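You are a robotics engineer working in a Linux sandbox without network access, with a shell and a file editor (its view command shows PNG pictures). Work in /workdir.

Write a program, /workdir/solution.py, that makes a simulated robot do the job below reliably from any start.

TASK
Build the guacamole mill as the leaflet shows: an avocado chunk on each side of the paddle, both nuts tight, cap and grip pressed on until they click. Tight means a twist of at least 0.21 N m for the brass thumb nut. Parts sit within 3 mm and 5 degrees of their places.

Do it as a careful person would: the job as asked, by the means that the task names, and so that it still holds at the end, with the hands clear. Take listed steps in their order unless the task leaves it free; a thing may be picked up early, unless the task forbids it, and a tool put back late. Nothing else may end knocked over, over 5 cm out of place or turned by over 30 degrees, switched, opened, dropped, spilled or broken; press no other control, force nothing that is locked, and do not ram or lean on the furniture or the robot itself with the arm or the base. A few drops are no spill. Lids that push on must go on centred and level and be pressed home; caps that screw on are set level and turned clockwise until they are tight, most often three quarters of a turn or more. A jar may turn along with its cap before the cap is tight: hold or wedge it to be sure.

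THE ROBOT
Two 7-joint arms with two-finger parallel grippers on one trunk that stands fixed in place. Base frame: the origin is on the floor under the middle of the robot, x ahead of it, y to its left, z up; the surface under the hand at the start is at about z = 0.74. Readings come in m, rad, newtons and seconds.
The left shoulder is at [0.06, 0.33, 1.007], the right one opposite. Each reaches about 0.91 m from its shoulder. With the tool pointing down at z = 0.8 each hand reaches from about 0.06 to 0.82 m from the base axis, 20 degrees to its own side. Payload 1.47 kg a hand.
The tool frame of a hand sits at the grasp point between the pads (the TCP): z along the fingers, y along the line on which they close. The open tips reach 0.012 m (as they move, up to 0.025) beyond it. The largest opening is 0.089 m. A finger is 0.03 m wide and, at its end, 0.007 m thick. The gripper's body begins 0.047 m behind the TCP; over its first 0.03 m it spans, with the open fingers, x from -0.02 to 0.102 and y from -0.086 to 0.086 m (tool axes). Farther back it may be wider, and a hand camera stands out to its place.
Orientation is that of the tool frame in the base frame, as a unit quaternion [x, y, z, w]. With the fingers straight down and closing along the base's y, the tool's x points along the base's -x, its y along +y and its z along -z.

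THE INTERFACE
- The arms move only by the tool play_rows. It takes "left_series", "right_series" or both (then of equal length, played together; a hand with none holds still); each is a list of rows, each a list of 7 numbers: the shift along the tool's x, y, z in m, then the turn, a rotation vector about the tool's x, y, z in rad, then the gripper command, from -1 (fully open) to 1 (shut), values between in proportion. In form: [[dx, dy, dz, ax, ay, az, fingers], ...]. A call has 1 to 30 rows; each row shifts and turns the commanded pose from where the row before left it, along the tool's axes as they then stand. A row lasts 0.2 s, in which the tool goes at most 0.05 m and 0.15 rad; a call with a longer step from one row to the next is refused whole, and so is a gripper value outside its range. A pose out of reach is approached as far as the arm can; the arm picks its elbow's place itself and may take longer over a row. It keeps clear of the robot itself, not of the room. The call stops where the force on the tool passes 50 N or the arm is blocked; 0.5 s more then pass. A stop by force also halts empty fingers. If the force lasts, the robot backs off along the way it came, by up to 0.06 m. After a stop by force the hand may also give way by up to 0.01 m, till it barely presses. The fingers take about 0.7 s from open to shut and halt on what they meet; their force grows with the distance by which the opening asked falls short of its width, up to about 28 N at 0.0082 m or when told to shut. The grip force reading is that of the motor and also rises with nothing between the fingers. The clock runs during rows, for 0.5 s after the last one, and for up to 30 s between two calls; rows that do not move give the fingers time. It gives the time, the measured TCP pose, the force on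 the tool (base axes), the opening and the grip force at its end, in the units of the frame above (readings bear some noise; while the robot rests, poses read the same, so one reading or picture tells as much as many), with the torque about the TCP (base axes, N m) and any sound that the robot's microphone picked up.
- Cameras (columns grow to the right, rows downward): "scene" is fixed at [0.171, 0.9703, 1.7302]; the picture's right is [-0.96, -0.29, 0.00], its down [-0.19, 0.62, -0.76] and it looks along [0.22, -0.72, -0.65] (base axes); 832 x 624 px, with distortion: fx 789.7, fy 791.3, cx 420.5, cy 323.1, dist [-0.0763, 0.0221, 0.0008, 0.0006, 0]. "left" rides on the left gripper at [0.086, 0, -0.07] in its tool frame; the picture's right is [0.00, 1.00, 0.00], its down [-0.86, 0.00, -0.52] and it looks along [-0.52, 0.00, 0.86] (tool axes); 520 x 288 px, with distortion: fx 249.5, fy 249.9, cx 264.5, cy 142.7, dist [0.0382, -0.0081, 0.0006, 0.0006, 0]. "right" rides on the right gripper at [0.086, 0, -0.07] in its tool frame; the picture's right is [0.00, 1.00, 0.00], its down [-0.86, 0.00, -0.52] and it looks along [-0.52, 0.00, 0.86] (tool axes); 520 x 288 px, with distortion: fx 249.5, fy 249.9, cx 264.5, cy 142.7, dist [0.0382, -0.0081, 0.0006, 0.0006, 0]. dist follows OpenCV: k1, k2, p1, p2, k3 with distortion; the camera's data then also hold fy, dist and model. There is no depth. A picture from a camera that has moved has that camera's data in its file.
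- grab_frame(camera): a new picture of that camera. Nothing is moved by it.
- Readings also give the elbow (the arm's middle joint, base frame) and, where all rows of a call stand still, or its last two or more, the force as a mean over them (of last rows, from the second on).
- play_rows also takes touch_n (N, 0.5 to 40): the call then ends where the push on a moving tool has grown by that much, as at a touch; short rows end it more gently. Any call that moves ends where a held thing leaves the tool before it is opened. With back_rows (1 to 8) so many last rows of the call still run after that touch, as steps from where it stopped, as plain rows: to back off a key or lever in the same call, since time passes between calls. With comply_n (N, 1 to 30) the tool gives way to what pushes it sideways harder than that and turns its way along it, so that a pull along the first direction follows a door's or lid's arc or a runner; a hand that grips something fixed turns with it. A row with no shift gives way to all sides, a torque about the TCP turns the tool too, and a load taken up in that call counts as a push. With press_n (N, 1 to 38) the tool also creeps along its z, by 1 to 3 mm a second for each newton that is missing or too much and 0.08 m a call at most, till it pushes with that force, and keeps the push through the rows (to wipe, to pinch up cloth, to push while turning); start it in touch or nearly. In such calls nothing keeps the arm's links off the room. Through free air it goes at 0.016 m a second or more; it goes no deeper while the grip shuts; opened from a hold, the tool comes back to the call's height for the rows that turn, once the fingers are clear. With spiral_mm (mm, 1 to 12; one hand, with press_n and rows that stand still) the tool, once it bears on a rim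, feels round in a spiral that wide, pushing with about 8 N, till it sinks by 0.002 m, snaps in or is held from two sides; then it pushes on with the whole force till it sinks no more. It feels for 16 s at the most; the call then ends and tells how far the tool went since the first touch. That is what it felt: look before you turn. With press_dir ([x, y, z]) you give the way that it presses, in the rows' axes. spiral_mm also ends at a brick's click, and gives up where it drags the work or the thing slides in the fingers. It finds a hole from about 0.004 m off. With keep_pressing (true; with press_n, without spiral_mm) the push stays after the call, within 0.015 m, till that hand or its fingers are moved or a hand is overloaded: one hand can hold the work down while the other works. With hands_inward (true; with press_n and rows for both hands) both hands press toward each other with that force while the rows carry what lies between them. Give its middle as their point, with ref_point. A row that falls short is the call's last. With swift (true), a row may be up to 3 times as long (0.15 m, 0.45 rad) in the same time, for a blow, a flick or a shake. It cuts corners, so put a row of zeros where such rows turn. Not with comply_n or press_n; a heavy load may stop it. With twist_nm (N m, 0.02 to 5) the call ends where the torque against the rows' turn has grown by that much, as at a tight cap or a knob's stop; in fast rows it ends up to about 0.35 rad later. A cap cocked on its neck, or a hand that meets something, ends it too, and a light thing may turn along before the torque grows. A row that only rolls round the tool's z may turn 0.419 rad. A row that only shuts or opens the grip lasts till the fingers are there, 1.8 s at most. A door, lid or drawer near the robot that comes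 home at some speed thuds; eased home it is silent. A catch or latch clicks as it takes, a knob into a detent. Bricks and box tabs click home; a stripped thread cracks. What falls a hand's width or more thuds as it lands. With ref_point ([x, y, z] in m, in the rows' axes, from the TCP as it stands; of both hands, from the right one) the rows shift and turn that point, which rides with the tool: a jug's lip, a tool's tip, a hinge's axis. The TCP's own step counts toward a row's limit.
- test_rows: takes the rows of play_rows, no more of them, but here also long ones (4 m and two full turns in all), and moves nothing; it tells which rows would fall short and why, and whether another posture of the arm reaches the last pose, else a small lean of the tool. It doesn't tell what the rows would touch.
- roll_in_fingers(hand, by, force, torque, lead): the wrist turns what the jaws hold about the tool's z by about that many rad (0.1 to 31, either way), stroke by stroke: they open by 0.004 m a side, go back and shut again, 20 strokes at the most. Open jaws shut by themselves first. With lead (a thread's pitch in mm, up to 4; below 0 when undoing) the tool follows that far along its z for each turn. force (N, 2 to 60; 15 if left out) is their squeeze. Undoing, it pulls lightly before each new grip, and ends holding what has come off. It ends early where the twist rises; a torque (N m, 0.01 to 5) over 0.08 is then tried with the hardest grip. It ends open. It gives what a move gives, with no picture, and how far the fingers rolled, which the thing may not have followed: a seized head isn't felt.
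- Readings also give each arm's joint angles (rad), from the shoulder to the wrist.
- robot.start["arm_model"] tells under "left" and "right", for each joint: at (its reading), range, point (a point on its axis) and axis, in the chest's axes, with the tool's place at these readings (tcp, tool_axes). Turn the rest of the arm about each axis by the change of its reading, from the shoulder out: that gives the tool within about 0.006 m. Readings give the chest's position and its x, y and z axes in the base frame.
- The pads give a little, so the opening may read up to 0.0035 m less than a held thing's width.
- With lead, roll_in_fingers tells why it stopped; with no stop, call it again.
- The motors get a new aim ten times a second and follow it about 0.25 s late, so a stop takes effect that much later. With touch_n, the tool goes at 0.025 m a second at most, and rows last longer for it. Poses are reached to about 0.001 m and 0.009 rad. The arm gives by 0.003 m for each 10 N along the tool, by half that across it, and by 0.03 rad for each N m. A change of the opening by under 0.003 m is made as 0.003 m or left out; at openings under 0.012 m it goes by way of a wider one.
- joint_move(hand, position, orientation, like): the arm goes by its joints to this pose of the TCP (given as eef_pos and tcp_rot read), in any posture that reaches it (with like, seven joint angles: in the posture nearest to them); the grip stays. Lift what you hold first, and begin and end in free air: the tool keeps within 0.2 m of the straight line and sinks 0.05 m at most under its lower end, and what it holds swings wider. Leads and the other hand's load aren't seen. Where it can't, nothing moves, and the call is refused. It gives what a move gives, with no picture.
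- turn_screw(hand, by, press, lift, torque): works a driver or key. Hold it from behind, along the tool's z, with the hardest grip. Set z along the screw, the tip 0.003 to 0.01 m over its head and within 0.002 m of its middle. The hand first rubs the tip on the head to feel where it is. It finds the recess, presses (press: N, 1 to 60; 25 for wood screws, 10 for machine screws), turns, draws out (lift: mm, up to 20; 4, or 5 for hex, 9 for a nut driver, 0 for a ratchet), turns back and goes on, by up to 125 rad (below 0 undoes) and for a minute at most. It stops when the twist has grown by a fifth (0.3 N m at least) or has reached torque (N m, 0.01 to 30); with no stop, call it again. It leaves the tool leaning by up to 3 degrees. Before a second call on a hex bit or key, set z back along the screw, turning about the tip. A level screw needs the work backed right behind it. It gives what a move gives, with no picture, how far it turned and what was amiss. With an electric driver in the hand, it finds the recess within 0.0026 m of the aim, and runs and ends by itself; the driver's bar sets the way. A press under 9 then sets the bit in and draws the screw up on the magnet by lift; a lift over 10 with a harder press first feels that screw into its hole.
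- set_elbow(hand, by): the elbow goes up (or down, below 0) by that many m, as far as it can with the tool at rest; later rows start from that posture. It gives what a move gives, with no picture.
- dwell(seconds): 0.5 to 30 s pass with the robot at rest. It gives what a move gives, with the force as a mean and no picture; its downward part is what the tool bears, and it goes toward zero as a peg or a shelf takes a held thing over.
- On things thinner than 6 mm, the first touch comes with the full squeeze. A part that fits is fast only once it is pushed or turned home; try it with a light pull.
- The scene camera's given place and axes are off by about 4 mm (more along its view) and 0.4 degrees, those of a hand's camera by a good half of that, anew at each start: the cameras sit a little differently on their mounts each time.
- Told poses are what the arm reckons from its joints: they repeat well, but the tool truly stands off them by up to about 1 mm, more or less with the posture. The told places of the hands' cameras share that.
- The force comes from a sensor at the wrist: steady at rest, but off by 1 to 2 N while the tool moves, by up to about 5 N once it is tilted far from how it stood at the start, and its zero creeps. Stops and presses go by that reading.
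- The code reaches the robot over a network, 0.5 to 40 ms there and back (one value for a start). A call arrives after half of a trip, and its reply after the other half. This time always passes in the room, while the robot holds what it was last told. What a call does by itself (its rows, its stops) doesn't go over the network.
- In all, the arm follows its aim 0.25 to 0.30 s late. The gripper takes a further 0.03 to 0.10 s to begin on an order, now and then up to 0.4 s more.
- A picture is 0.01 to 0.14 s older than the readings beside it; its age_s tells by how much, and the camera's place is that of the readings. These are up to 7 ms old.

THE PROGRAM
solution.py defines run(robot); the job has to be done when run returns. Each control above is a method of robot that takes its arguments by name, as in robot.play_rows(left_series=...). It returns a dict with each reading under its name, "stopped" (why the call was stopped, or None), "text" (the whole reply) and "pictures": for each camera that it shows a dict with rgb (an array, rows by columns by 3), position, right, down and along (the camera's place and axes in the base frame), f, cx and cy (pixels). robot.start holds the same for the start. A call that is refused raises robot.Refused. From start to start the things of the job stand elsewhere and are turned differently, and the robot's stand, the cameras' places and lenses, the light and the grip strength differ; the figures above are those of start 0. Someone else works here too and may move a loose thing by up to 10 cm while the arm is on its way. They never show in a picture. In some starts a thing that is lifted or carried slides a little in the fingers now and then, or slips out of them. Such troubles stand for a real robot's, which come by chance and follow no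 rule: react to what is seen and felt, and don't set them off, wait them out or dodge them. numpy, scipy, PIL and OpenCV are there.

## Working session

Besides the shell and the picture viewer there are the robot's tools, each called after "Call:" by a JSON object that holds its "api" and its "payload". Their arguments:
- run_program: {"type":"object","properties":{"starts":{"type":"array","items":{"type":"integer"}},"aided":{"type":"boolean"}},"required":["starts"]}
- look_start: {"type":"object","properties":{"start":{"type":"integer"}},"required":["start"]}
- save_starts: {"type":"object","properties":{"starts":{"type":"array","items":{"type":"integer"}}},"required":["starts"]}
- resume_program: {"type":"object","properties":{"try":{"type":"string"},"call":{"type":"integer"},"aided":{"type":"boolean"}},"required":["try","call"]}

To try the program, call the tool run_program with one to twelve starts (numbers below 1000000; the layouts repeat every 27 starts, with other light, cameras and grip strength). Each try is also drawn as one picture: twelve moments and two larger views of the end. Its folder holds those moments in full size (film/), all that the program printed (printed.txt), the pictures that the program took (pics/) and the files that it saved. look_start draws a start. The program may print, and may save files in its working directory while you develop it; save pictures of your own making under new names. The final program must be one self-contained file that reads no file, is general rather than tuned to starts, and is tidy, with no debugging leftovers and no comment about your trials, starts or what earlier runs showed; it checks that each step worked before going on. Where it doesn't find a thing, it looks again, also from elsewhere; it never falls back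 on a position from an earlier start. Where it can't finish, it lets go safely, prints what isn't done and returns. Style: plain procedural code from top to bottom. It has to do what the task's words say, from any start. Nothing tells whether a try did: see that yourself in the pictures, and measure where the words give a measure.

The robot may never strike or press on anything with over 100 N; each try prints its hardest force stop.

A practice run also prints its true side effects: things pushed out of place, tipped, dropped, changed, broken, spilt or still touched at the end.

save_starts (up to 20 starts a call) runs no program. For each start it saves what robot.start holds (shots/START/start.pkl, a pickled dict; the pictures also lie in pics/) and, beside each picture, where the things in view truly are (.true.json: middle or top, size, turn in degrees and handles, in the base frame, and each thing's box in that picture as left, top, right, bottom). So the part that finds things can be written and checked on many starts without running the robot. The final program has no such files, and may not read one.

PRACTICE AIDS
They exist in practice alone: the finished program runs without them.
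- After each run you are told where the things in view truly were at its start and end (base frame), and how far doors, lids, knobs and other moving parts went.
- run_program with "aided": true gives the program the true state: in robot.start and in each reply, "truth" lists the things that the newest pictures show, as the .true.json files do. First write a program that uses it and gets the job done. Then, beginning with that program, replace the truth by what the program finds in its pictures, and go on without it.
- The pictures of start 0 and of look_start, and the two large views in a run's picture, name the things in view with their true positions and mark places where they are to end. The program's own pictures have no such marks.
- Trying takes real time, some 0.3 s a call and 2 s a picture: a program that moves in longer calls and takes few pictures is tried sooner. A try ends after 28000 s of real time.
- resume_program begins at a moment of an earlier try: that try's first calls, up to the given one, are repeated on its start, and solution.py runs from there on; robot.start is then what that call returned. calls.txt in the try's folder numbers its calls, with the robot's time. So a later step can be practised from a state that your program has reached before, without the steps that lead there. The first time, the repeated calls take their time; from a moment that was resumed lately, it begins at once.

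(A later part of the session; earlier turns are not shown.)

```bash
cd /workdir; wc -l dev/*.py; cat dev/build.sh; cat dev/10_head.py dev/20_camera.py dev/30_arms.py
```

```text
   100 dev/10_head.py
   123 dev/20_camera.py
   155 dev/30_arms.py
   116 dev/40_parts.py
   291 dev/50_seeing.py
   175 dev/60_routes.py
   102 dev/62_survey.py
   106 dev/64_grips.py
   135 dev/66_seats.py
   518 dev/70_steps.py
   154 dev/75_job.py
    29 dev/bench.py
    42 dev/dbg.py
    15 dev/e1.py
    52 dev/e2.py
    16 dev/e3.py
    18 dev/e4.py
    32 dev/e5.py
    80 dev/fingers.py
    16 dev/geo.py
    40 dev/kin.py
    43 dev/lib0.py
    27 dev/lib1.py
    11 dev/mont.py
    12 dev/moved.py
    39 dev/plantest.py
     2 dev/sub.py
    29 dev/t1.py
    21 dev/t2.py
    21 dev/t3.py
   125 dev/tool.py
    10 dev/z.py
  2655 total
#!/bin/bash
# usage: [CK=runs/x/ckNNN.pkl] build.sh [extra files...]   (no extras = final build)
cd /workdir; cat dev/[1-7][0-9]_*.py "$@" > solution.py
if [ $# -gt 0 ]; then python3 - <<P >> solution.py
import base64,zlib
ck="$CK"
print('\nRESUME =', (base64.b64encode(zlib.compress(open(ck,'rb').read())).decode(), int(ck[-7:-4])) if ck else None)
P
else python3 - <<'P'
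import re
s=''.join(l for l in open('solution.py') if not re.match(r'\s*(log|peek)\(',l))
open('solution.py','w').write(re.sub(r'\n{4,}','\n\n\n',s))
P
fi
python3 -m py_compile solution.py && wc -l solution.py; python3 -m pyflakes solution.py 2>/dev/null
"""Builds the guacamole mill in the leaflet's order, by sight and by touch."""

import collections
import functools

import cv2
import numpy as np
from scipy.spatial import ConvexHull, cKDTree
from scipy.spatial.transform import Rotation

MM = 0.001
X, Y, Z = np.eye(3)
HANDS = ('right', 'left')
SHOULDERS = {'right': (0.06, -0.33), 'left': (0.06, 0.33)}
STATE = {}


class Setback(Exception):
    """A step did not go as planned."""


# ---------------------------------------------------------------- geometry

def unit(v):
    return np.asarray(v, float) / max(np.linalg.norm(v), 1e-12)


def turn(vector):
    """Rotation matrix of a rotation vector."""
    return cv2.Rodrigues(np.array(vector, float))[0]


def turn_of(matrix):
    """Rotation vector of a rotation matrix."""
    return Rotation.from_matrix(matrix[:3, :3]).as_rotvec()


def frame(place=(0, 0, 0), axes=None):
    pose = np.eye(4)
    pose[:3, 3] = place
    if axes is not None:
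        pose[:3, :3] = axes
    return pose


def inverse(pose):
    return np.linalg.inv(pose)


def apply(pose, points):
    return np.asarray(points, float) @ pose[:3, :3].T + pose[:3, 3]


def shifted(pose, by):
    return frame(pose[:3, 3] + by, pose[:3, :3])


def swing(start, end):
    """The smallest rotation that takes one direction to another."""
    start, end = unit(start), unit(end)
    axis = np.cross(start, end)
    if np.linalg.norm(axis) < 1e-9:
        axis = np.cross(start, X if abs(start[0]) < 0.9 else Y)
    return turn(unit(axis) * np.arccos(np.clip(start @ end, -1, 1)))


def lean_of(pose):
    """Angle between a thing's own z and the vertical, in degrees."""
    return np.degrees(np.arccos(np.clip(pose[2, 2], -1, 1)))


def heading_of(pose):
    level = swing(pose[:3, 2], Z) @ pose[:3, :3]
    return np.arctan2(level[1, 0], level[0, 0])


def wrap(angle, period=2 * np.pi):
    return (angle + period / 2) % period - period / 2


def circle(radius, z, x=0.0, y=0.0):
    count = int(np.clip(1300 * radius, 16, 72))
    angle = (np.arange(count) + 0.5) * 2 * np.pi / count
    return np.c_[x + radius * np.cos(angle), y + radius * np.sin(angle), np.full(count, float(z))]


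def lathe(*profile, x=0.0, y=0.0):
    """Points on a turned shape, from (radius, height) pairs; all in mm."""
    rings = [np.linspace(a, b, int(np.hypot(*np.subtract(a, b)) / 5) + 2) for a, b in zip(profile, profile[1:])]
    return np.vstack([circle(radius * MM, z * MM, x * MM, y * MM) for radius, z in np.vstack(rings or profile)])


def slab(width, length, low, high, corner=0.0, y=0.0, spacing=5):
    """Points in a plate with rounded corners and its length along y; all in mm."""
    grid = np.meshgrid(*[np.linspace(a, b, int((b - a) / spacing) + 2) for a, b in
                         ((-width / 2, width / 2), (-length / 2, length / 2), (low, high))])
    points = np.stack(grid, -1).reshape(-1, 3)
    beyond = points - np.clip(points, *np.outer([-1, 1], [width / 2 - corner, length / 2 - corner, np.inf]))
    points -= beyond * np.maximum(0, 1 - corner / (np.linalg.norm(beyond, axis=1)[:, None] + 1e-9))
    return (points + Y * y) * MM

# ---------------------------------------------------------------- the hand cameras

CAMERA_DIP = 0.5435
CAMERA_MOUNT = frame([0.086, 0, -0.07], turn(-Y * CAMERA_DIP) @ turn(Z * np.pi / 2))
FULL_OPENING = 0.089
# Straight stretches of the outline of one fully open finger, in the tool's axes.
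FINGER_EDGES = MM * np.array([
    [[15.0, -51.6, 11.54], [15.0, -47.6, 11.54]], [[9.0, -44.4, 11.15], [-11.0, -44.4, 11.09]],
    [[-13.88, -44.4, 7.0], [-13.99, -44.4, -12.0]], [[15.0, -52.3, -1.0], [15.0, -52.3, 8.0]],
    [[15.0, -53.28, -22.0], [15.0, -53.23, -8.0]]])


def tip_reach(opening):
    """How far the finger tips reach beyond the TCP at an opening."""
    return np.sqrt(0.055 ** 2 - (opening / 2 - 0.009) ** 2) - 0.0305


def make_view(hand, picture, opening, mount):
    """A picture freed of its distortion, with the poses of its tool and its camera."""
    lens = np.array([[picture['f'], 0, picture['cx']], [0, picture['fy'], picture['cy']], [0, 0, 1]])
    maps = cv2.initUndistortRectifyMap(lens, np.array(picture['dist'], float), None, lens,
                                       picture['rgb'].shape[1::-1], cv2.CV_32FC1)
    image = cv2.remap(picture['rgb'].astype(np.float32), *maps, cv2.INTER_CUBIC, borderMode=cv2.BORDER_REPLICATE)
    axes = Rotation.from_matrix(np.array([picture['right'], picture['down'], picture['along']]).T).as_matrix()
    tool = frame(picture['position'], axes) @ inverse(CAMERA_MOUNT)
    return {'image': cv2.GaussianBlur(np.maximum(image, 0), (0, 0), 0.7), 'lens': lens, 'tool': tool,
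            'eye': tool @ mount, 'hand': hand, 'opening': opening, 'maps': {}}


def project(view, points):
    local = (np.asarray(points, float) - view['eye'][:3, 3]) @ view['eye'][:3, :3]
    return local[..., :2] / np.maximum(local[..., 2:], 0.01) * np.diag(view['lens'])[:2] + view['lens'][:2, 2]


def rays(view, pixels):
    flat = (np.asarray(pixels, float) - view['lens'][:2, 2]) / np.diag(view['lens'])[:2]
    return np.concatenate([flat, np.ones_like(flat[..., :1])], -1) @ view['eye'][:3, :3].T


def on_level(view, pixels, z):
    """Where the rays of pixels meet the level plane at height z."""
    way = rays(view, pixels)
    return view['eye'][:3, 3] + way * (z - view['eye'][2, 3]) / np.minimum(way[..., 2:], -1e-6)


def sample(image, pixels):
    pixels = np.asarray(pixels, np.float32)
    return cv2.remap(image, pixels[..., 0], pixels[..., 1], cv2.INTER_LINEAR, borderMode=cv2.BORDER_REPLICATE)


def visible(view, points, margin=1.2 * MM):
    """Which points lie inside the picture and not behind a finger."""
    pixels = project(view, points)
    height, width = view['image'].shape[:2]
    seen = (pixels > 5).all(1) & (pixels < [width - 6, height - 6]).all(1)
    to_tool = inverse(view['tool'])
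    eye = apply(to_tool, view['eye'][:3, 3])
    way = apply(to_tool, points) - eye + 1e-9
    for low, high in finger_boxes(view['opening']):
        a, b = (low - margin - eye) / way, (high + margin - eye) / way
        enter, leave = np.minimum(a, b).max(1), np.maximum(a, b).min(1)
        seen &= (enter > leave) | (enter > 1)
    return seen


def finger_boxes(opening):
    """Both fingers as boxes (low corner, high corner) in the tool's axes."""
    half, tip = opening / 2, tip_reach(opening)
    one = np.array([[[-0.015, half, tip - 0.011], [0.015, half + 0.0075, tip]],
                    [[-0.016, half, tip - 0.045], [0.016, half + 0.0135, tip - 0.011]],
                    [[-0.013, half - 0.001, -0.06], [0.013, half + 0.028, tip - 0.041]]])
    return np.concatenate([one, np.sort(one * [1, -1, 1], axis=1)])


def find_edges(view, pixels, normals, reach, likeness):
    """Along each outward normal: the offset of the edge at which likeness falls, and its strength."""
    steps = np.arange(-reach - 3, reach + 3.01, 0.5)
    line = pixels[:, None] + steps[None, :, None] * normals[:, None]
    colour = sample(view['image'], line)
    slope = np.linalg.norm(colour[:, 3:] - colour[:, :-3], axis=2)
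    like = sample(likeness, line)
    fall = np.maximum(like[:, :-7] - like[:, 7:], 0)
    slope, middle = slope[:, 2:-2], steps[:-7] + 1.75
    peak = np.zeros(slope.shape, bool)
    peak[:, 1:-1] = (slope[:, 1:-1] >= slope[:, :-2]) & (slope[:, 1:-1] >= slope[:, 2:])
    score = peak * fall * np.minimum(slope / 10, 1) * np.exp(-0.5 * (middle / (reach + 1)) ** 2)
    best, row = np.clip(score.argmax(1), 1, slope.shape[1] - 2), np.arange(len(pixels))
    before, at, after = slope[row, best - 1], slope[row, best], slope[row, best + 1]
    fine = np.clip((before - after) / (2 * (before - 2 * at + after) - 1e-6), -0.5, 0.5)
    return middle[best] + 0.5 * fine, score[row, best]


def edge_rows(view, spots, pixels, normals, reach, likeness):
    """For spots on an outline: their place, their edge's offset for a shift along each axis, its offset and strength."""
    slopes = [((project(view, spots + 1e-4 * axis) - pixels) * normals).sum(1) / 1e-4 for axis in np.eye(3)]
    return np.c_[spots, np.transpose(slopes), np.transpose(find_edges(view, pixels, normals, reach, likeness))]


def finger_rows(view, reach):
    """The edge rows of the fully open fingers."""
    ends = apply(view['tool'], np.concatenate([FINGER_EDGES, FINGER_EDGES[:, ::-1] * [1, -1, 1]]))
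    spots = np.linspace(ends[:, 0], ends[:, 1], 8).reshape(-1, 3)
    pixels = project(view, spots)
    normals = (project(view, spots + 0.01 * np.tile(ends[:, 1] - ends[:, 0], (8, 1))) - pixels)[:, ::-1] * [1, -1]
    normals /= np.linalg.norm(normals, axis=1)[:, None]
    return edge_rows(view, spots, pixels, normals, reach, -np.log(view['image'].mean(2) + 10))


def effect_on(rows, centre, axes):
    """How the offsets of edge rows change with a shift along some axes and a turn about them."""
    return np.c_[rows[:, 3:6] @ axes, np.cross(rows[:, :3] - centre, rows[:, 3:6]) @ axes]


def robust_step(change, offsets, weights, spread, so_far, reach):
    """Least squares step that explains the edge offsets, with strays weighed down and a prior."""
    step = np.zeros(len(spread))
    for scale in np.maximum([reach / 2, reach / 4, reach / 8, reach / 8], 0.4):
        weight = weights / (1 + ((offsets - change @ step) / scale) ** 2) ** 1.5 / 0.3 ** 2
        normal = change.T @ (change * weight[:, None]) + np.diag(spread ** -2.0)
        step = np.linalg.solve(normal, change.T @ (weight * offsets) - so_far / spread ** 2)
    return step, offsets - change @ step



# ---------------------------------------------------------------- the arms

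def command(name, **arguments):
    """Calls one of the robot's controls and keeps its readings."""
    try:
        reply = getattr(STATE['robot'], name)(**arguments)
    except STATE['robot'].Refused as refusal:
        raise Setback(f'the robot refused a call: {refusal}') from refusal
    STATE['readings'].update(reply)
    STATE['heard'] += reply.get('heard') or ''
    return reply


def reading(hand, name):
    return np.array(STATE['readings'][f'{hand}_{name}'], float)


def tool_pose(hand):
    return frame(reading(hand, 'eef_pos'), Rotation.from_quat(reading(hand, 'tcp_rot')).as_matrix())


def pointing_down(heading, pitch=0.0):
    """Tool axes with the camera toward a heading; a pitch tips the fingers to the camera's side."""
    return turn(Z * heading) @ np.diag([1.0, -1, -1]) @ turn(Y * pitch)


def arm_frames(hand, angles):
    """For rows of joint angles: the tool's poses, and each joint's point and axis."""
    model = {key: np.array(value, float) for key, value in STATE['robot'].start['arm_model'][hand].items()}
    axes = np.tile(np.eye(3), (len(angles), 1, 1))
    shift = np.tile(np.array(STATE['robot'].start['chest position'], float), (len(angles), 1))
    points, directions = [], []
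    for point, axis, change in zip(model['point'], model['axis'], (angles - model['at']).T):
        points.append(axes @ point + shift)
        directions.append(axes @ axis)
        axes = axes @ Rotation.from_rotvec(np.outer(change, unit(axis))).as_matrix()
        shift = points[-1] - axes @ point
    poses = np.tile(np.eye(4), (len(angles), 1, 1))
    poses[:, :3, :3], poses[:, :3, 3] = axes @ model['tool_axes'].T, axes @ model['tcp'] + shift
    return poses, np.stack(points, 1), np.stack(directions, 1)


def postures(hand, goals, near=None):
    """Joint angles, with the elbow up, for many tool poses, and which of them the arm takes with ease."""
    goals = np.array(goals)
    angles = np.zeros((len(goals), 7)) + ([0, 0, 0, 2, 0, 1.2, 0] if near is None else near)
    if near is None:
        outward = goals[:, :3, 3] - [*SHOULDERS[hand], 0]
        level = goals[:, 2, 2] > -0.1
        angles[level, 4] = 2 * np.sign(np.cross(outward, goals[:, :3, 2])[level, 2]) * (1 if hand == 'right' else -1)
    for count in range(40):
        poses, points, axes = arm_frames(hand, angles)
        twist = Rotation.from_matrix(goals[:, :3, :3] @ poses[:, :3, :3].transpose(0, 2, 1)).as_rotvec()
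        miss = np.hstack([goals[:, :3, 3] - poses[:, :3, 3], 0.3 * twist])
        effect = np.concatenate([np.cross(axes, poses[:, None, :3, 3] - points), 0.3 * axes], 2)
        effect[:, 2] = 0
        if count < 6 and near is None:
            effect[:, 4] = 0
        pull = np.linalg.solve(effect.transpose(0, 2, 1) @ effect + 2e-4 * np.eye(6), miss[..., None])
        step = (effect @ pull)[..., 0]
        angles += step / np.maximum(1, np.abs(step / [0.4, 0.4, 1, 0.4, 0.3, 0.4, 1.5]).max(1))[:, None]
        if count > 6 and np.abs(step).max() < 1e-3:
            break
    if near is None:
        angles[:, 6] = wrap(angles[:, 6])
    low, high = np.array([-2.0, -1.8, -3, 0.12, -2.8, -0.5, -3.25]), np.array([2.0, 1.8, 3, 3.1, 2.8, 2.9, 3.25])
    ease = np.linalg.svd(effect, compute_uv=False)[:, 5]
    good = (np.linalg.norm(miss, axis=1) < MM) & (angles > low).all(1) & (angles < high).all(1)
    return angles, good & (ease > np.where(angles[:, 3] < 0.8, 0.018, 0.028))


def rows_between(start, end, fingers, stride):
    way, spin = end[:3, 3] - start[:3, 3], turn_of(inverse(start) @ end)
    count = int(max(1, np.ceil(np.linalg.norm(way) / stride), np.ceil(np.linalg.norm(spin) / 0.1)))
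    return [[*(way / count @ start[:3, :3] @ turn(spin * row / count)).tolist(), *(spin / count).tolist(), fingers]
            for row in range(count)]


def play(hand, rows, **options):
    """Plays rows; returns why they were stopped, or None."""
    for first in range(0, len(rows), 30):
        stopped = command('play_rows', **{f'{hand}_series': rows[first:first + 30]}, **options)['stopped']
        if stopped:
            return stopped
    return None


def note_aim(hand, goal, stopped):
    """Keeps the commanded pose, from which the next rows count."""
    astray = np.linalg.norm(tool_pose(hand)[:3, 3] - goal[:3, 3]) > 0.01
    STATE['aim'][hand] = tool_pose(hand) if stopped or astray else goal


def move(hand, *goals, stride=0.025, **options):
    """Takes the tool in straight lines through some poses; returns why it was stopped, or None."""
    path = [STATE['aim'][hand], *goals]
    stopped = play(hand, [row for start, end in zip(path, goals)
                          for row in rows_between(start, end, STATE['fingers'][hand], stride)], **options)
    note_aim(hand, goals[-1], stopped)
    return stopped


def go(hand, *goals, **options):
    """A move through free air."""
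    stopped = move(hand, *goals, **options)
    if stopped:
        raise Setback(f'the {hand} hand was {stopped}')


def lift(hand, height, stride=0.015):
    go(hand, shifted(STATE['aim'][hand], Z * height), stride=stride)


def stand_still(hand, rows=2, **options):
    """Plays rows that do not move the tool, for what the options do."""
    reply = command('play_rows', **{f'{hand}_series': [[0, 0, 0, 0, 0, 0, STATE['fingers'][hand]]] * rows}, **options)
    STATE['aim'][hand] = tool_pose(hand) if options else STATE['aim'][hand]
    return reply


def set_opening(hand, opening):
    fingers = float(np.clip(1 - 2 * opening / FULL_OPENING, -1, 1))
    if fingers != STATE['fingers'][hand]:
        STATE['fingers'][hand] = fingers
        stand_still(hand, 1)


def swing_to(hand, goal, angles):
    """Takes the tool to a pose by the arm's joints, or, where that is refused, by rows along the same way."""
    try:
        stopped = command('joint_move', hand=hand, position=goal[:3, 3].tolist(),
                          orientation=Rotation.from_matrix(goal[:3, :3]).as_quat().tolist(),
                          like=np.clip(angles, -2.95, [3.1] * 6 + [2.95]).tolist())['stopped']
        note_aim(hand, goal, stopped)
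    except Setback:
        now = reading(hand, 'joint angles')
        path = arm_frames(hand, np.linspace(now, angles, int(np.abs(angles - now).max() / 0.09) + 2))[0]
        stopped = move(hand, *path[1:-1], goal) or STATE['aim'][hand] is not goal and 'short of its goal'
    if stopped:
        raise Setback(f'the {hand} hand was {stopped}')


def look(hand):
    picture = command('grab_frame', camera=hand)['pictures'][hand]
    return make_view(hand, picture, float(reading(hand, 'width')), STATE['mount'][hand])


def get_ready(robot):
    STATE.update(robot=robot, readings=dict(robot.start), aim={}, fingers={}, mount={}, wood={}, parts=[], cradles={},
                 held=None, grip=None, heard='')
    for hand in HANDS:
        STATE['aim'][hand], STATE['fingers'][hand] = tool_pose(hand), -1.0
        STATE['mount'][hand] = calibrate([make_view(hand, robot.start['pictures'][hand], FULL_OPENING, CAMERA_MOUNT)])
```

```bash
cd /workdir; cat dev/40_parts.py dev/50_seeing.py
```

```text
# ---------------------------------------------------------------- the parts

TABLE_TOP, BOARD_TOP = 0.74, 0.752
ROD_Y, ROD_TOP = 0.092, 0.199
# The bench round the mill, in the axes of its base: the board's corners, the table's near edge and the wall.
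BOARD_LOW, BOARD_HIGH = np.array([-0.225, -0.43]), np.array([0.105, 0.43])
TABLE_EDGE, WALL = -0.254, -0.575


def corners(points):
    flat = np.ptp(points[:, 2]) == 0
    return points[ConvexHull(points[:, :2] if flat else points).vertices]


def edge(colour, points, inward=False, within=None):
    """An outline to be seen in pictures: a colour ends at a convex piece, or inward at a hole, within a rim."""
    return {'colour': colour, 'points': corners(points), 'inward': inward, 'within': within}


def describe(colour, solids, edges=None, body=None, holes=(), turns=24, flips=False, rests=(), count=1):
    """A kind of part, with its origin under its middle and its z up as it sits in the mill.

    Its main colour shows on some convex solids, less some holes. It looks the same in so many turns about z.
    Rests are the leans in degrees and the levels at which it may be found, besides upright on board or table."""
    body = np.vstack(solids) if body is None else np.vstack(body)
    return {'colour': colour, 'solids': [corners(solid) for solid in solids], 'body': body, 'turns': turns,
            'edges': edges or [edge(colour, solid) for solid in solids], 'holes': holes, 'flips': flips,
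            'rests': (*rests, (0, BOARD_TOP), (0, TABLE_TOP)), 'count': count, 'height': body[:, 2].max(),
            'middle': (np.vstack(solids).min(0) + np.vstack(solids).max(0)) / 2}


def top_face(points):
    return points[points[:, 2] == points[:, 2].max()]


def spacer(colour, length):
    tube = lathe((10, 0), (10, length))
    return describe(colour, [tube], [edge(colour, tube), *[edge('dark', lathe((4.6, z))) for z in (0, length)]],
                    flips=True, rests=LYING, count=2)


LYING, UPTURNED = [(90, BOARD_TOP), (90, TABLE_TOP)], [(180, BOARD_TOP), (180, TABLE_TOP)]
TIPPED, CRADLED = [(11, TABLE_TOP)], [(0, BOARD_TOP + 9 * MM)]
BASE, RODS = slab(150, 230, 0, 22, corner=3, spacing=9), [lathe((4, 22), (4, 199), y=y) for y in (-92, 92)]
LEAFLET = apply(frame(axes=turn(Y * 0.63)), slab(2, 420, 0, 325, spacing=12))
BOWL = lathe((30, 0), (30, 4), (37, 7), (48, 14), (55, 22), (60, 35), (62.5, 56))
DECK, DECK_HOLE = slab(144, 224, 0, 12, corner=12), lathe((55, 0), (55, 12))
HOPPER, HOPPER_RIM = lathe((53.5, 0), (53.5, 18), (61, 18), (61, 21), (55, 21), (64, 66)), lathe((61.5, 66))
SIEVE, SIEVE_HUB = lathe((50, 0), (50, 3), (0.1, 3)), lathe((11, 3), (11, 19))
BLADES = [slab(3, 94, 0.5, 27.5), lathe((11, 16), (11, 28))]
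SHAFT = [lathe((5, 28), (5, 106)), lathe((4, 106), (4, 118)), lathe((2.4, 118), (2.4, 128))]
CHUNK = MM * np.array([[share * np.cos(a) - 14.5, y, share * np.sin(a)] for y in np.linspace(-21, 21, 8)
                       for share in (0, 15, 29 * np.sqrt(1 - ((y - 7) / 50) ** 2)) for a in np.linspace(0, 1.57, 9)])
BRIDGE = slab(30, 220, 0, 14, corner=8, spacing=3)
CRANK, CRANK_PIN = slab(24, 88, 0, 12, corner=8, y=-31, spacing=3), lathe((4, 12), (4, 32), y=-62)
KEYHOLE = top_face(slab(6.2, 8.2, 0, 12))
NUT_HEAD, NUT_COLLAR = lathe((14.7, 5), (14.7, 14)), lathe((8, 0), (8, 5))
KINDS = {
    'base': describe('red', [BASE], [edge('red', slab(150, 230, 1.5, 20, 3)), edge('brass', lathe((40, 24.4))),
                                     *[edge('steel', rod) for rod in RODS]], [BASE, *RODS], turns=2),
    'leaflet': describe('paper', [LEAFLET], turns=1),
    'bowl': describe('blue', [BOWL], body=[BOWL, BOWL * [0.95, 0.95, 1]], rests=TIPPED),
    'deck': describe('red', [DECK], [edge('lit red', slab(144, 224, 10.4, 10.4, 12)), edge('lit red', top_face(DECK_HOLE), True),
                                     *[edge('lit red', lathe((4.7, 12), y=y), True) for y in (-92, 92)]],
                     [DECK[np.hypot(DECK[:, 0], DECK[:, 1]) > 55 * MM], DECK_HOLE], [DECK_HOLE],
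                     turns=2, rests=CRADLED),
    'hopper': describe('grey', [lathe((65.5, 66))],
                       [edge('grey', lathe((64, 66))), edge('grey', HOPPER_RIM, True),
                        edge('grey', lathe((51, 3)), within=HOPPER_RIM), edge('grey', lathe((45, 3)), True, HOPPER_RIM)],
                       [HOPPER, lathe((45, 3), (51, 3), (51, 18), (61.5, 66))], [lathe((60, 66))], rests=TIPPED),
    'sieve': describe('grey', [SIEVE], [edge('grey', SIEVE), edge('brass', SIEVE_HUB), edge('dark', lathe((4.6, 19)))],
                      [SIEVE, SIEVE_HUB], rests=TIPPED),
    'paddle': describe('green', BLADES, [*[edge('green', p) for p in BLADES], *[edge('steel', p) for p in SHAFT]],
                       BLADES + SHAFT, turns=2),
    'bridge': describe('red', [BRIDGE], [edge('lit red', slab(30, 220, 12.4, 12.4, 8)), edge('lit red', lathe((5.5, 14)), True),
                                         *[edge('lit red', lathe((4.7, 14), y=y), True) for y in (-92, 92)]],
                       turns=2, rests=CRADLED),
    'crank': describe('black', [CRANK], [edge('black', CRANK), edge('lit black', top_face(CRANK)),
                                         edge('dark', KEYHOLE), edge('light', CRANK_PIN)],
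                      [CRANK, CRANK_PIN], turns=1, rests=CRADLED),
    'long spacer': spacer('black', 75),
    'short spacer': spacer('green', 60),
    'chunk': describe('avocado', [CHUNK], [edge('yellow', CHUNK)], turns=1, count=2),
    'nut': describe('brass', [NUT_HEAD, NUT_COLLAR],
                    [edge('brass', NUT_HEAD), edge('brass', NUT_COLLAR), *[edge('dark', lathe((4.6, z))) for z in (0, 14)]],
                    rests=[*LYING, *UPTURNED, (30, TABLE_TOP), (55, TABLE_TOP)], count=2),
    'grip': describe('green', [lathe((9, 0), (11.7, 6), (13, 20), (13, 29), (8, 35))], rests=LYING),
    'cap': describe('brass', [lathe((9, 0), (9, 14), (6, 18))], rests=LYING),
    # Not parts, but the spots by which paddle and crank are measured where they have to meet.
    'shaft': describe('light', [lathe((4.8, 106))], count=0),
    'keyhole': describe('dark', [KEYHOLE], count=0),
}


def off_board(points):
    """How far some points lie beyond the board's edge; before the mill is found, all count as on the board."""
    if 'bench' not in STATE:
        return np.full(np.shape(points)[:-1], -1.0)
    local = apply(inverse(STATE['bench']), points)[..., :2]
    return np.maximum(BOARD_LOW - local, local - BOARD_HIGH).max(-1)


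def ground(points):
    """Height of the board or the table under some points."""
    return np.where(off_board(points) < 0, BOARD_TOP, TABLE_TOP)


def middle_of(part):
    return apply(part['pose'], KINDS[part['kind']]['middle'])


def body_of(part):
    return apply(part['pose'], KINDS[part['kind']]['body'])



# ---------------------------------------------------------------- seeing the parts

def ramp(value, start, end):
    return np.clip((value - start) / (end - start), 0, 1)


def likeness(view, colour):
    """For each pixel, how much it looks like a colour, judged against the wood as that camera last saw it from above."""
    if not view['maps']:
        logs = np.log(cv2.GaussianBlur(view['image'], (0, 0), 0.6) + 6)
        shades = np.stack([logs.mean(2), logs[..., 0] - logs[..., 1], logs[..., 1] - logs[..., 2]])
        wood = (np.abs(shades[1] - 0.24) < 0.12) & (np.abs(shades[2] - 0.5) < 0.2) & (shades[0] > np.median(shades[0]))
        if wood.mean() > 0.03 and view['eye'][2, 2] < -0.6:
            STATE['wood'][view['hand']] = np.median(shades[:, wood], 1)
        usual = STATE['wood'].get(view['hand'], [np.percentile(shades[0], 80), 0.23, 0.47])
        light, red, yellow = shades - np.float32(usual)[:, None, None]
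        ripe = ramp(yellow + red + 0.7 * light, -0.1, 0.1)
        glare = ramp(view['image'][..., 1], 195, 220) * ramp(light, 0.15, 0.3) * ramp(yellow, -0.44, -0.36)
        view['maps'] = {
            'red': ramp(red - 0.6 * yellow, 0.06, 0.2) * ramp(red, -0.04, 0.05) * ramp(light, -1.9, -1.4),
            'green': ramp(red, -0.03, -0.12) * ramp(yellow - 2 * red, 0.15, 0.35) * (1 - ripe),
            'avocado': ramp(red, 0.04, -0.08) * ramp(yellow, 0.15, 0.4) * ripe,
            'brass': np.maximum(ramp(yellow, 0.17, 0.45) * ramp(red, -0.14, -0.04), glare),
            'blue': ramp(yellow + red, -0.45, -0.85),
            'black': ramp(light + 2 * np.minimum(yellow + red, 0), -0.7, -1.15) * ramp(yellow + red, 0.22, 0.05)
            * ramp(yellow + red, -0.95, -0.7) * ramp(red, -0.36, -0.26),
            'grey': ramp(yellow + red, -0.1, -0.3) * ramp(yellow + red, -0.95, -0.7) * ramp(light, -0.9, -0.5),
            'paper': ramp(yellow + red, -0.1, -0.25) * ramp(light, -1.0, -0.6),
            'steel': ramp(yellow + red + 0.15 * light, 0.0, -0.25),
            'yellow': ramp(yellow, 0.17, 0.5), 'light': ramp(light, -1.0, 0.3), 'dark': ramp(light, -0.7, -2.4)}
        view['maps']['lit red'] = view['maps']['red'] * ramp(light, -1.4, -0.3)
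        view['maps']['lit black'] = view['maps']['black'] * ramp(light, -1.8, -0.7)
    return view['maps'][colour]


def outline(view, points):
    """Spots along the outline of a convex piece, their pixels and outward normals, and the outline itself."""
    pixels = project(view, points)
    ring = cv2.convexHull(pixels.astype(np.float32), returnPoints=False)[:, 0]
    edges = pixels[np.roll(ring, -1)] - pixels[ring]
    lengths = np.linalg.norm(edges, axis=1) + 1e-9
    ends = np.cumsum(lengths)
    marks = np.linspace(0, ends[-1], int(np.clip(ends[-1] / 3, 8, 200)), endpoint=False)
    edge = np.searchsorted(ends, marks, 'right')
    back = ((ends[edge] - marks) / lengths[edge])[:, None]
    spots = points[ring[edge]] * back + points[np.roll(ring, -1)[edge]] * (1 - back)
    normals = edges[edge, ::-1] * [1, -1] / lengths[edge, None]
    return spots, project(view, spots), normals, pixels[ring].astype(np.float32)


def depth_in(ring, pixels):
    """How far some pixels lie inside a convex outline."""
    normals = (np.roll(ring, -1, 0) - ring)[:, ::-1] * [1, -1]
    normals /= np.linalg.norm(normals, axis=1)[:, None] + 1e-9
    return ((ring * normals).sum(1) - pixels @ normals.T).min(1)


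def contours(view, kind, pose):
    """The visible stretches of a part's edges: (colour, spots, pixels, normals away from the colour) for each."""
    edges = KINDS[kind]['edges']
    lines = [outline(view, apply(pose, piece['points'])) for piece in edges]
    found = []
    for piece, (spots, pixels, normals, _) in zip(edges, lines):
        seen = visible(view, spots)
        for ring in view.get('hidden', ()):
            seen &= depth_in(ring, pixels) < -2
        if np.ptp(piece['points'][:, 2]) == 0:
            seen &= unit(view['eye'][:3, 3] - spots[0]) @ pose[:3, 2] * (1 if piece['points'][0, 2] else -1) > 0.3
        if piece['within'] is not None:
            seen &= depth_in(outline(view, apply(pose, piece['within']))[3], pixels) > 2
        for other, line in zip(edges, lines):
            if other is not piece and other['colour'] == piece['colour'] and np.ptp(other['points'][:, 2]) > 0:
                seen &= piece['inward'] | (depth_in(line[3], pixels) < -1)
        if seen.any():
            found.append((piece['colour'], spots[seen], pixels[seen], normals[seen] * (-1 if piece['inward'] else 1)))
    return found


def nudged(pose, centre, axes, change):
    """A pose shifted and turned about a centre, along the given axes."""
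    spin = turn(axes @ change[3:6])
    return frame(centre + spin @ (pose[:3, 3] - centre) + axes @ change[:3], spin @ pose[:3, :3])


def part_rows(view, kind, pose, reach):
    """The edge rows of a part, each with a last entry that is 0 on shiny steel and 1 on plain colours."""
    rows = [np.c_[edge_rows(view, *line, reach, likeness(view, colour)), np.full(len(line[0]), colour != 'steel')]
            for colour, *line in contours(view, kind, pose)]
    rows = np.vstack(rows or [np.zeros((0, 9))])
    rows[:, 7] = ramp(rows[:, 7], 0.05, 0.4)
    return rows


def fit(kind, pose, views, shift, tip, axes=np.eye(3), centre=None, reaches=(8, 4, 2)):
    """Lays a part's outline on the edges in some pictures, with the doubt about its place (mm) and turn (degrees).

    Returns the pose, and the share of its visible outline that lies on edges of its colour."""
    spread = np.r_[np.multiply(shift, MM), np.radians(tip), 0.4] + 1e-6
    centre = apply(pose, KINDS[kind]['middle']) if centre is None else centre
    change, share = np.zeros(7), 0.0
    for reach in reaches:
        now = nudged(pose, centre, axes, change)
        rows = np.vstack([part_rows(view, kind, now, reach) for view in views])
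        offsets, strength, plain = rows[:, 6:].T
        if plain.sum() < 8:
            return now, 0.0
        effect = np.c_[effect_on(rows, centre + axes @ change[:3], axes), np.ones(len(rows))]
        weights = strength * (0.3 + 0.7 * plain) * min(0.25, 30 / len(rows))
        step, misses = robust_step(effect, offsets - change[6], weights, spread, change, reach)
        change += step
        share = np.average(strength * (np.abs(misses) < 1.5), weights=plain)
    return nudged(pose, centre, axes, change), share


def calibrate(views, parts=()):
    """The camera's true mount on the tool, from where the open fingers and some level parts show in its pictures."""
    spread = np.r_[1.1 * MM, 1.1 * MM, 2.5 * MM, [0.0035] * 3, 0.3, np.tile([0.004, 0.004, 0.03, 0.4], len(parts))]
    error = np.zeros(len(spread))
    for reach in (14, 8, 4, 3, 3):
        effects, offsets, weights = [], [], []
        for view in views:
            view['eye'] = view['tool'] @ CAMERA_MOUNT @ frame(error[:3], turn(error[3:6]))
            found = [(finger_rows(view, reach), 6, None)]
            for index, part in enumerate(parts if reach < 5 else ()):
                x, y, spin = error[7 + 4 * index:10 + 4 * index]
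                pose = nudged(part['pose'], middle_of(part), np.eye(3), [x, y, 0, 0, 0, spin])
                found.append((part_rows(view, part['kind'], pose, reach), 10 + 4 * index, middle_of(part)))
            for rows, column, centre in found:
                effect = np.zeros((len(rows), len(error)))
                effect[:, :6], effect[:, column] = -effect_on(rows, view['eye'][:3, 3], view['eye'][:3, :3]), 1
                if centre is not None:
                    effect[:, column - 3:column] = effect_on(rows, centre, np.eye(3))[:, [0, 1, 5]]
                effects.append(effect)
                offsets.append(rows[:, 6] - error[column])
                weights.append((rows[:, 7] > 0.2) / len(views) if centre is None else 0.04 * rows[:, 7] * rows[:, 8])
        error += robust_step(np.vstack(effects), np.hstack(offsets), np.hstack(weights), spread, error, reach)[0]
    return CAMERA_MOUNT @ frame(error[:3], turn(error[3:6]))





def clear_pixels(view):
    """The pixels that look at the table top and not at a finger, the mill or the leaflet."""
    if 'clear' not in view:
        height, width = view['image'].shape[:2]
        mask = np.zeros((height, width), np.uint8)
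        mask[4:-4, 4:-4] = 1
        if 'bench' in STATE:
            spots = on_level(view, np.stack(np.meshgrid(np.arange(width), np.arange(height)), -1), TABLE_TOP)
            local = apply(inverse(STATE['bench']), spots)
            mask &= (local[..., 0] > TABLE_EDGE + 3 * MM) & (local[..., 1] > WALL + 10 * MM)
        for low, high in finger_boxes(view['opening']):
            box = np.stack(np.meshgrid(*np.transpose([low - 1.5 * MM, high + 1.5 * MM])), -1).reshape(-1, 3)
            cv2.fillConvexPoly(mask, cv2.convexHull(project(view, apply(view['tool'], box)).astype(np.int32)), 0)
        for part in STATE['parts']:
            if part['placed']:
                for solid in KINDS[part['kind']]['solids'] if part['kind'] == 'base' else [KINDS[part['kind']]['body']]:
                    cv2.fillConvexPoly(mask, cv2.convexHull(np.int32(project(view, apply(part['pose'], solid)))), 0)
        view['clear'] = mask.astype(np.float32)
    return view['clear']


def silhouette(kind, to_pixels, size):
    """A part's main colour as a mask, and a band beside it."""
    shape = np.zeros(size, np.uint8)
    for value, pieces in ((1, KINDS[kind]['solids']), (0, KINDS[kind]['holes'])):
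        for piece in pieces:
            cv2.fillConvexPoly(shape, cv2.convexHull(np.int32(to_pixels(piece) * 16)), value, shift=4)
    return shape, cv2.dilate(shape, np.ones((13, 13))) - cv2.dilate(shape, np.ones((3, 3)))


def cover(kind, pose, views):
    """How well a part's shape covers a patch of its colour and no more, from 0 to 1."""
    scores, weights = [0.0], [0.1]
    for view in views:
        points = apply(pose, np.vstack(KINDS[kind]['solids']))
        pixels = project(view, points)
        low, high = np.int32(np.maximum([pixels.min(0) - 8, pixels.max(0) + 9], 0))
        window = np.s_[low[1]:high[1], low[0]:high[0]]
        clear, like = clear_pixels(view)[window], likeness(view, KINDS[kind]['colour'])[window]
        if clear.any():
            inside, beside = silhouette(kind, lambda piece: project(view, apply(pose, piece)) - low, clear.shape) * clear
            scores.append((like * inside).sum() / (inside.sum() + 1) - 1.5 * (like * beside).sum() / (beside.sum() + 1))
            weights.append(sample(clear_pixels(view), pixels[None]).mean() ** 2)
    return np.average(scores, weights=weights)


def resting(kind, middle, heading, lean, level):
    """The pose of a part with its middle over a spot and its lowest point on a level."""
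    axes = turn(Z * heading) @ turn(Y * np.radians(lean))
    pose = frame(middle - axes @ KINDS[kind]['middle'], axes)
    return shifted(pose, Z * (level - apply(pose, KINDS[kind]['body'])[:, 2].min()))


def is_tipped(pose):
    return 4 < lean_of(pose) < 80


def can_rest(kind, pose):
    """Whether a part could stay so: on the board, on the table, or tipped over the board's edge."""
    points = apply(pose, KINDS[kind]['body'])
    beyond, height = off_board(points), points[:, 2] - BOARD_TOP
    if height.min() > -4 * MM:
        return off_board(apply(pose, KINDS[kind]['middle'])) < 5 * MM
    return beyond[height < -3 * MM].min() > -5 * MM and (not is_tipped(pose) or np.hypot(beyond, height).min() < 6 * MM)


def mosaic(views, colour, z):
    """A colour's likeness on a level plane, as the mean over some pictures, and the spots of its cells."""
    spots = np.stack(np.meshgrid(np.arange(0.12, 0.92, 0.002), np.arange(-0.76, 0.6, 0.002), [z]), -1)[:, :, 0]
    total, weight = 0, 1e-3
    for view in views:
        pixels = project(view, spots)
        clear = sample(clear_pixels(view), pixels)
        total, weight = total + clear * sample(likeness(view, colour), pixels), weight + clear
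    return np.float32(total / weight), spots


def seeds(kind, views, lean):
    """The spots and headings at which the shape of a kind of part, seen from above, matches its colour."""
    poses = [resting(kind, np.zeros(3), heading, lean, BOARD_TOP - 4 * MM)
             for heading in np.arange(0, np.pi, np.pi / 12 if lean or KINDS[kind]['turns'] < 3 else np.pi)]
    like, spots = mosaic(views, KINDS[kind]['colour'], apply(poses[0], KINDS[kind]['middle'])[2])
    half = int(np.ptp(np.vstack(KINDS[kind]['solids']), axis=0).max() / 0.003) + 8
    matches = []
    for pose in poses:
        inside, beside = silhouette(kind, lambda piece: apply(pose, piece)[:, :2] / 0.002 + half, (2 * half + 1,) * 2)
        kernel = np.float32(inside / inside.sum() - 0.8 * beside / beside.sum())
        matches.append(cv2.filter2D(like, -1, kernel, borderType=cv2.BORDER_CONSTANT))
    best = cv2.GaussianBlur(np.max(matches, 0), (0, 0), 1)
    peaks = np.argwhere((best == cv2.dilate(best, np.ones((13, 13)))) & (best > max(0.15, 0.35 * best.max())))
    return [(spots[row, column], np.argmax([match[row, column] for match in matches]) * np.pi / 12)
            for row, column in sorted(peaks, key=lambda peak: -best[tuple(peak)])[:8]]


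def settle(kind, pose, views, shift=8, reaches=(8, 4, 2)):
    """Fits a part that rests on the bench; returns its pose and how well it shows."""
    axes = turn(Z * np.arctan2(pose[1, 2], pose[0, 2]))
    points = apply(pose, KINDS[kind]['body'])
    if is_tipped(pose):
        pose, share = fit(kind, pose, views, (shift, shift, 0.3), (3, 10, 15), axes, points[points[:, 2].argmin()], reaches)
    elif lean_of(pose) > 45:
        pose, share = fit(kind, pose, views, (shift, shift, 0.4), (0.1, 1, 15), axes, None, reaches)
    else:
        pose, share = fit(kind, pose, views, (shift, shift, 0.3), (0.1, 0.1, 10), axes, None, reaches)
    return pose, (share + cover(kind, pose, views)) / 2 - 0.04 * (is_tipped(pose) or lean_of(pose) > 100)


def sightings(kind, views):
    """Where a kind of part seems to be in some pictures, as new parts."""
    found = []
    for lying in {lean == 90 for lean, _ in KINDS[kind]['rests']}:
        for spot, angle in seeds(kind, views, 90 * lying):
            for lean, level in [rest for rest in KINDS[kind]['rests'] if (rest[0] == 90) == lying]:
                count = 8 if lean % 180 else 1 if KINDS[kind]['turns'] > 2 else 4
                poses = [resting(kind, spot, angle + 2 * np.pi * k / count, lean, level) for k in range(count)]
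                scores = [cover(kind, pose, views) if can_rest(kind, pose) else 0 for pose in poses]
                for index in np.argsort(scores)[-2:]:
                    if scores[index] > 0.05:
                        pose, score = settle(kind, poses[index], views)
                        if score > 0.4 and can_rest(kind, pose):
                            found.append({'kind': kind, 'pose': pose, 'score': score, 'placed': False})
    return found


def overlap(part, other):
    apart = np.linalg.norm(middle_of(other) - middle_of(part))
    return apart < 0.017 or apart < 0.15 and min(np.linalg.norm(body_of(one) - middle_of(two), axis=1).min()
                                                 for one, two in ((part, other), (other, part))) < 0.008


def sort_out(found, known):
    """Of some sightings, the best set in which none overlaps another or a known part and no kind is too many."""
    found = sorted([part for part in found if not any(overlap(part, other) for other in known)], key=lambda part: -part['score'])
    kinds, clash = [part['kind'] for part in found], functools.cache(lambda a, b: overlap(found[a], found[b]))

    def greedy(order):
        taken = []
        for index in order:
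            room = KINDS[kinds[index]]['count'] - sum(other['kind'] == kinds[index] for other in known)
            if sum(kinds[other] == kinds[index] for other in taken) < room and not any(clash(index, other) for other in taken):
                taken.append(index)
        return taken

    best = greedy(range(len(found)))
    for first in sorted(kinds.index(kind) for kind in set(kinds)):
        best = max(best, greedy([first, *best, *range(len(found))]), key=lambda taken: sum(found[k]['score'] - 0.3 for k in taken))
    return [found[index] for index in best]
```

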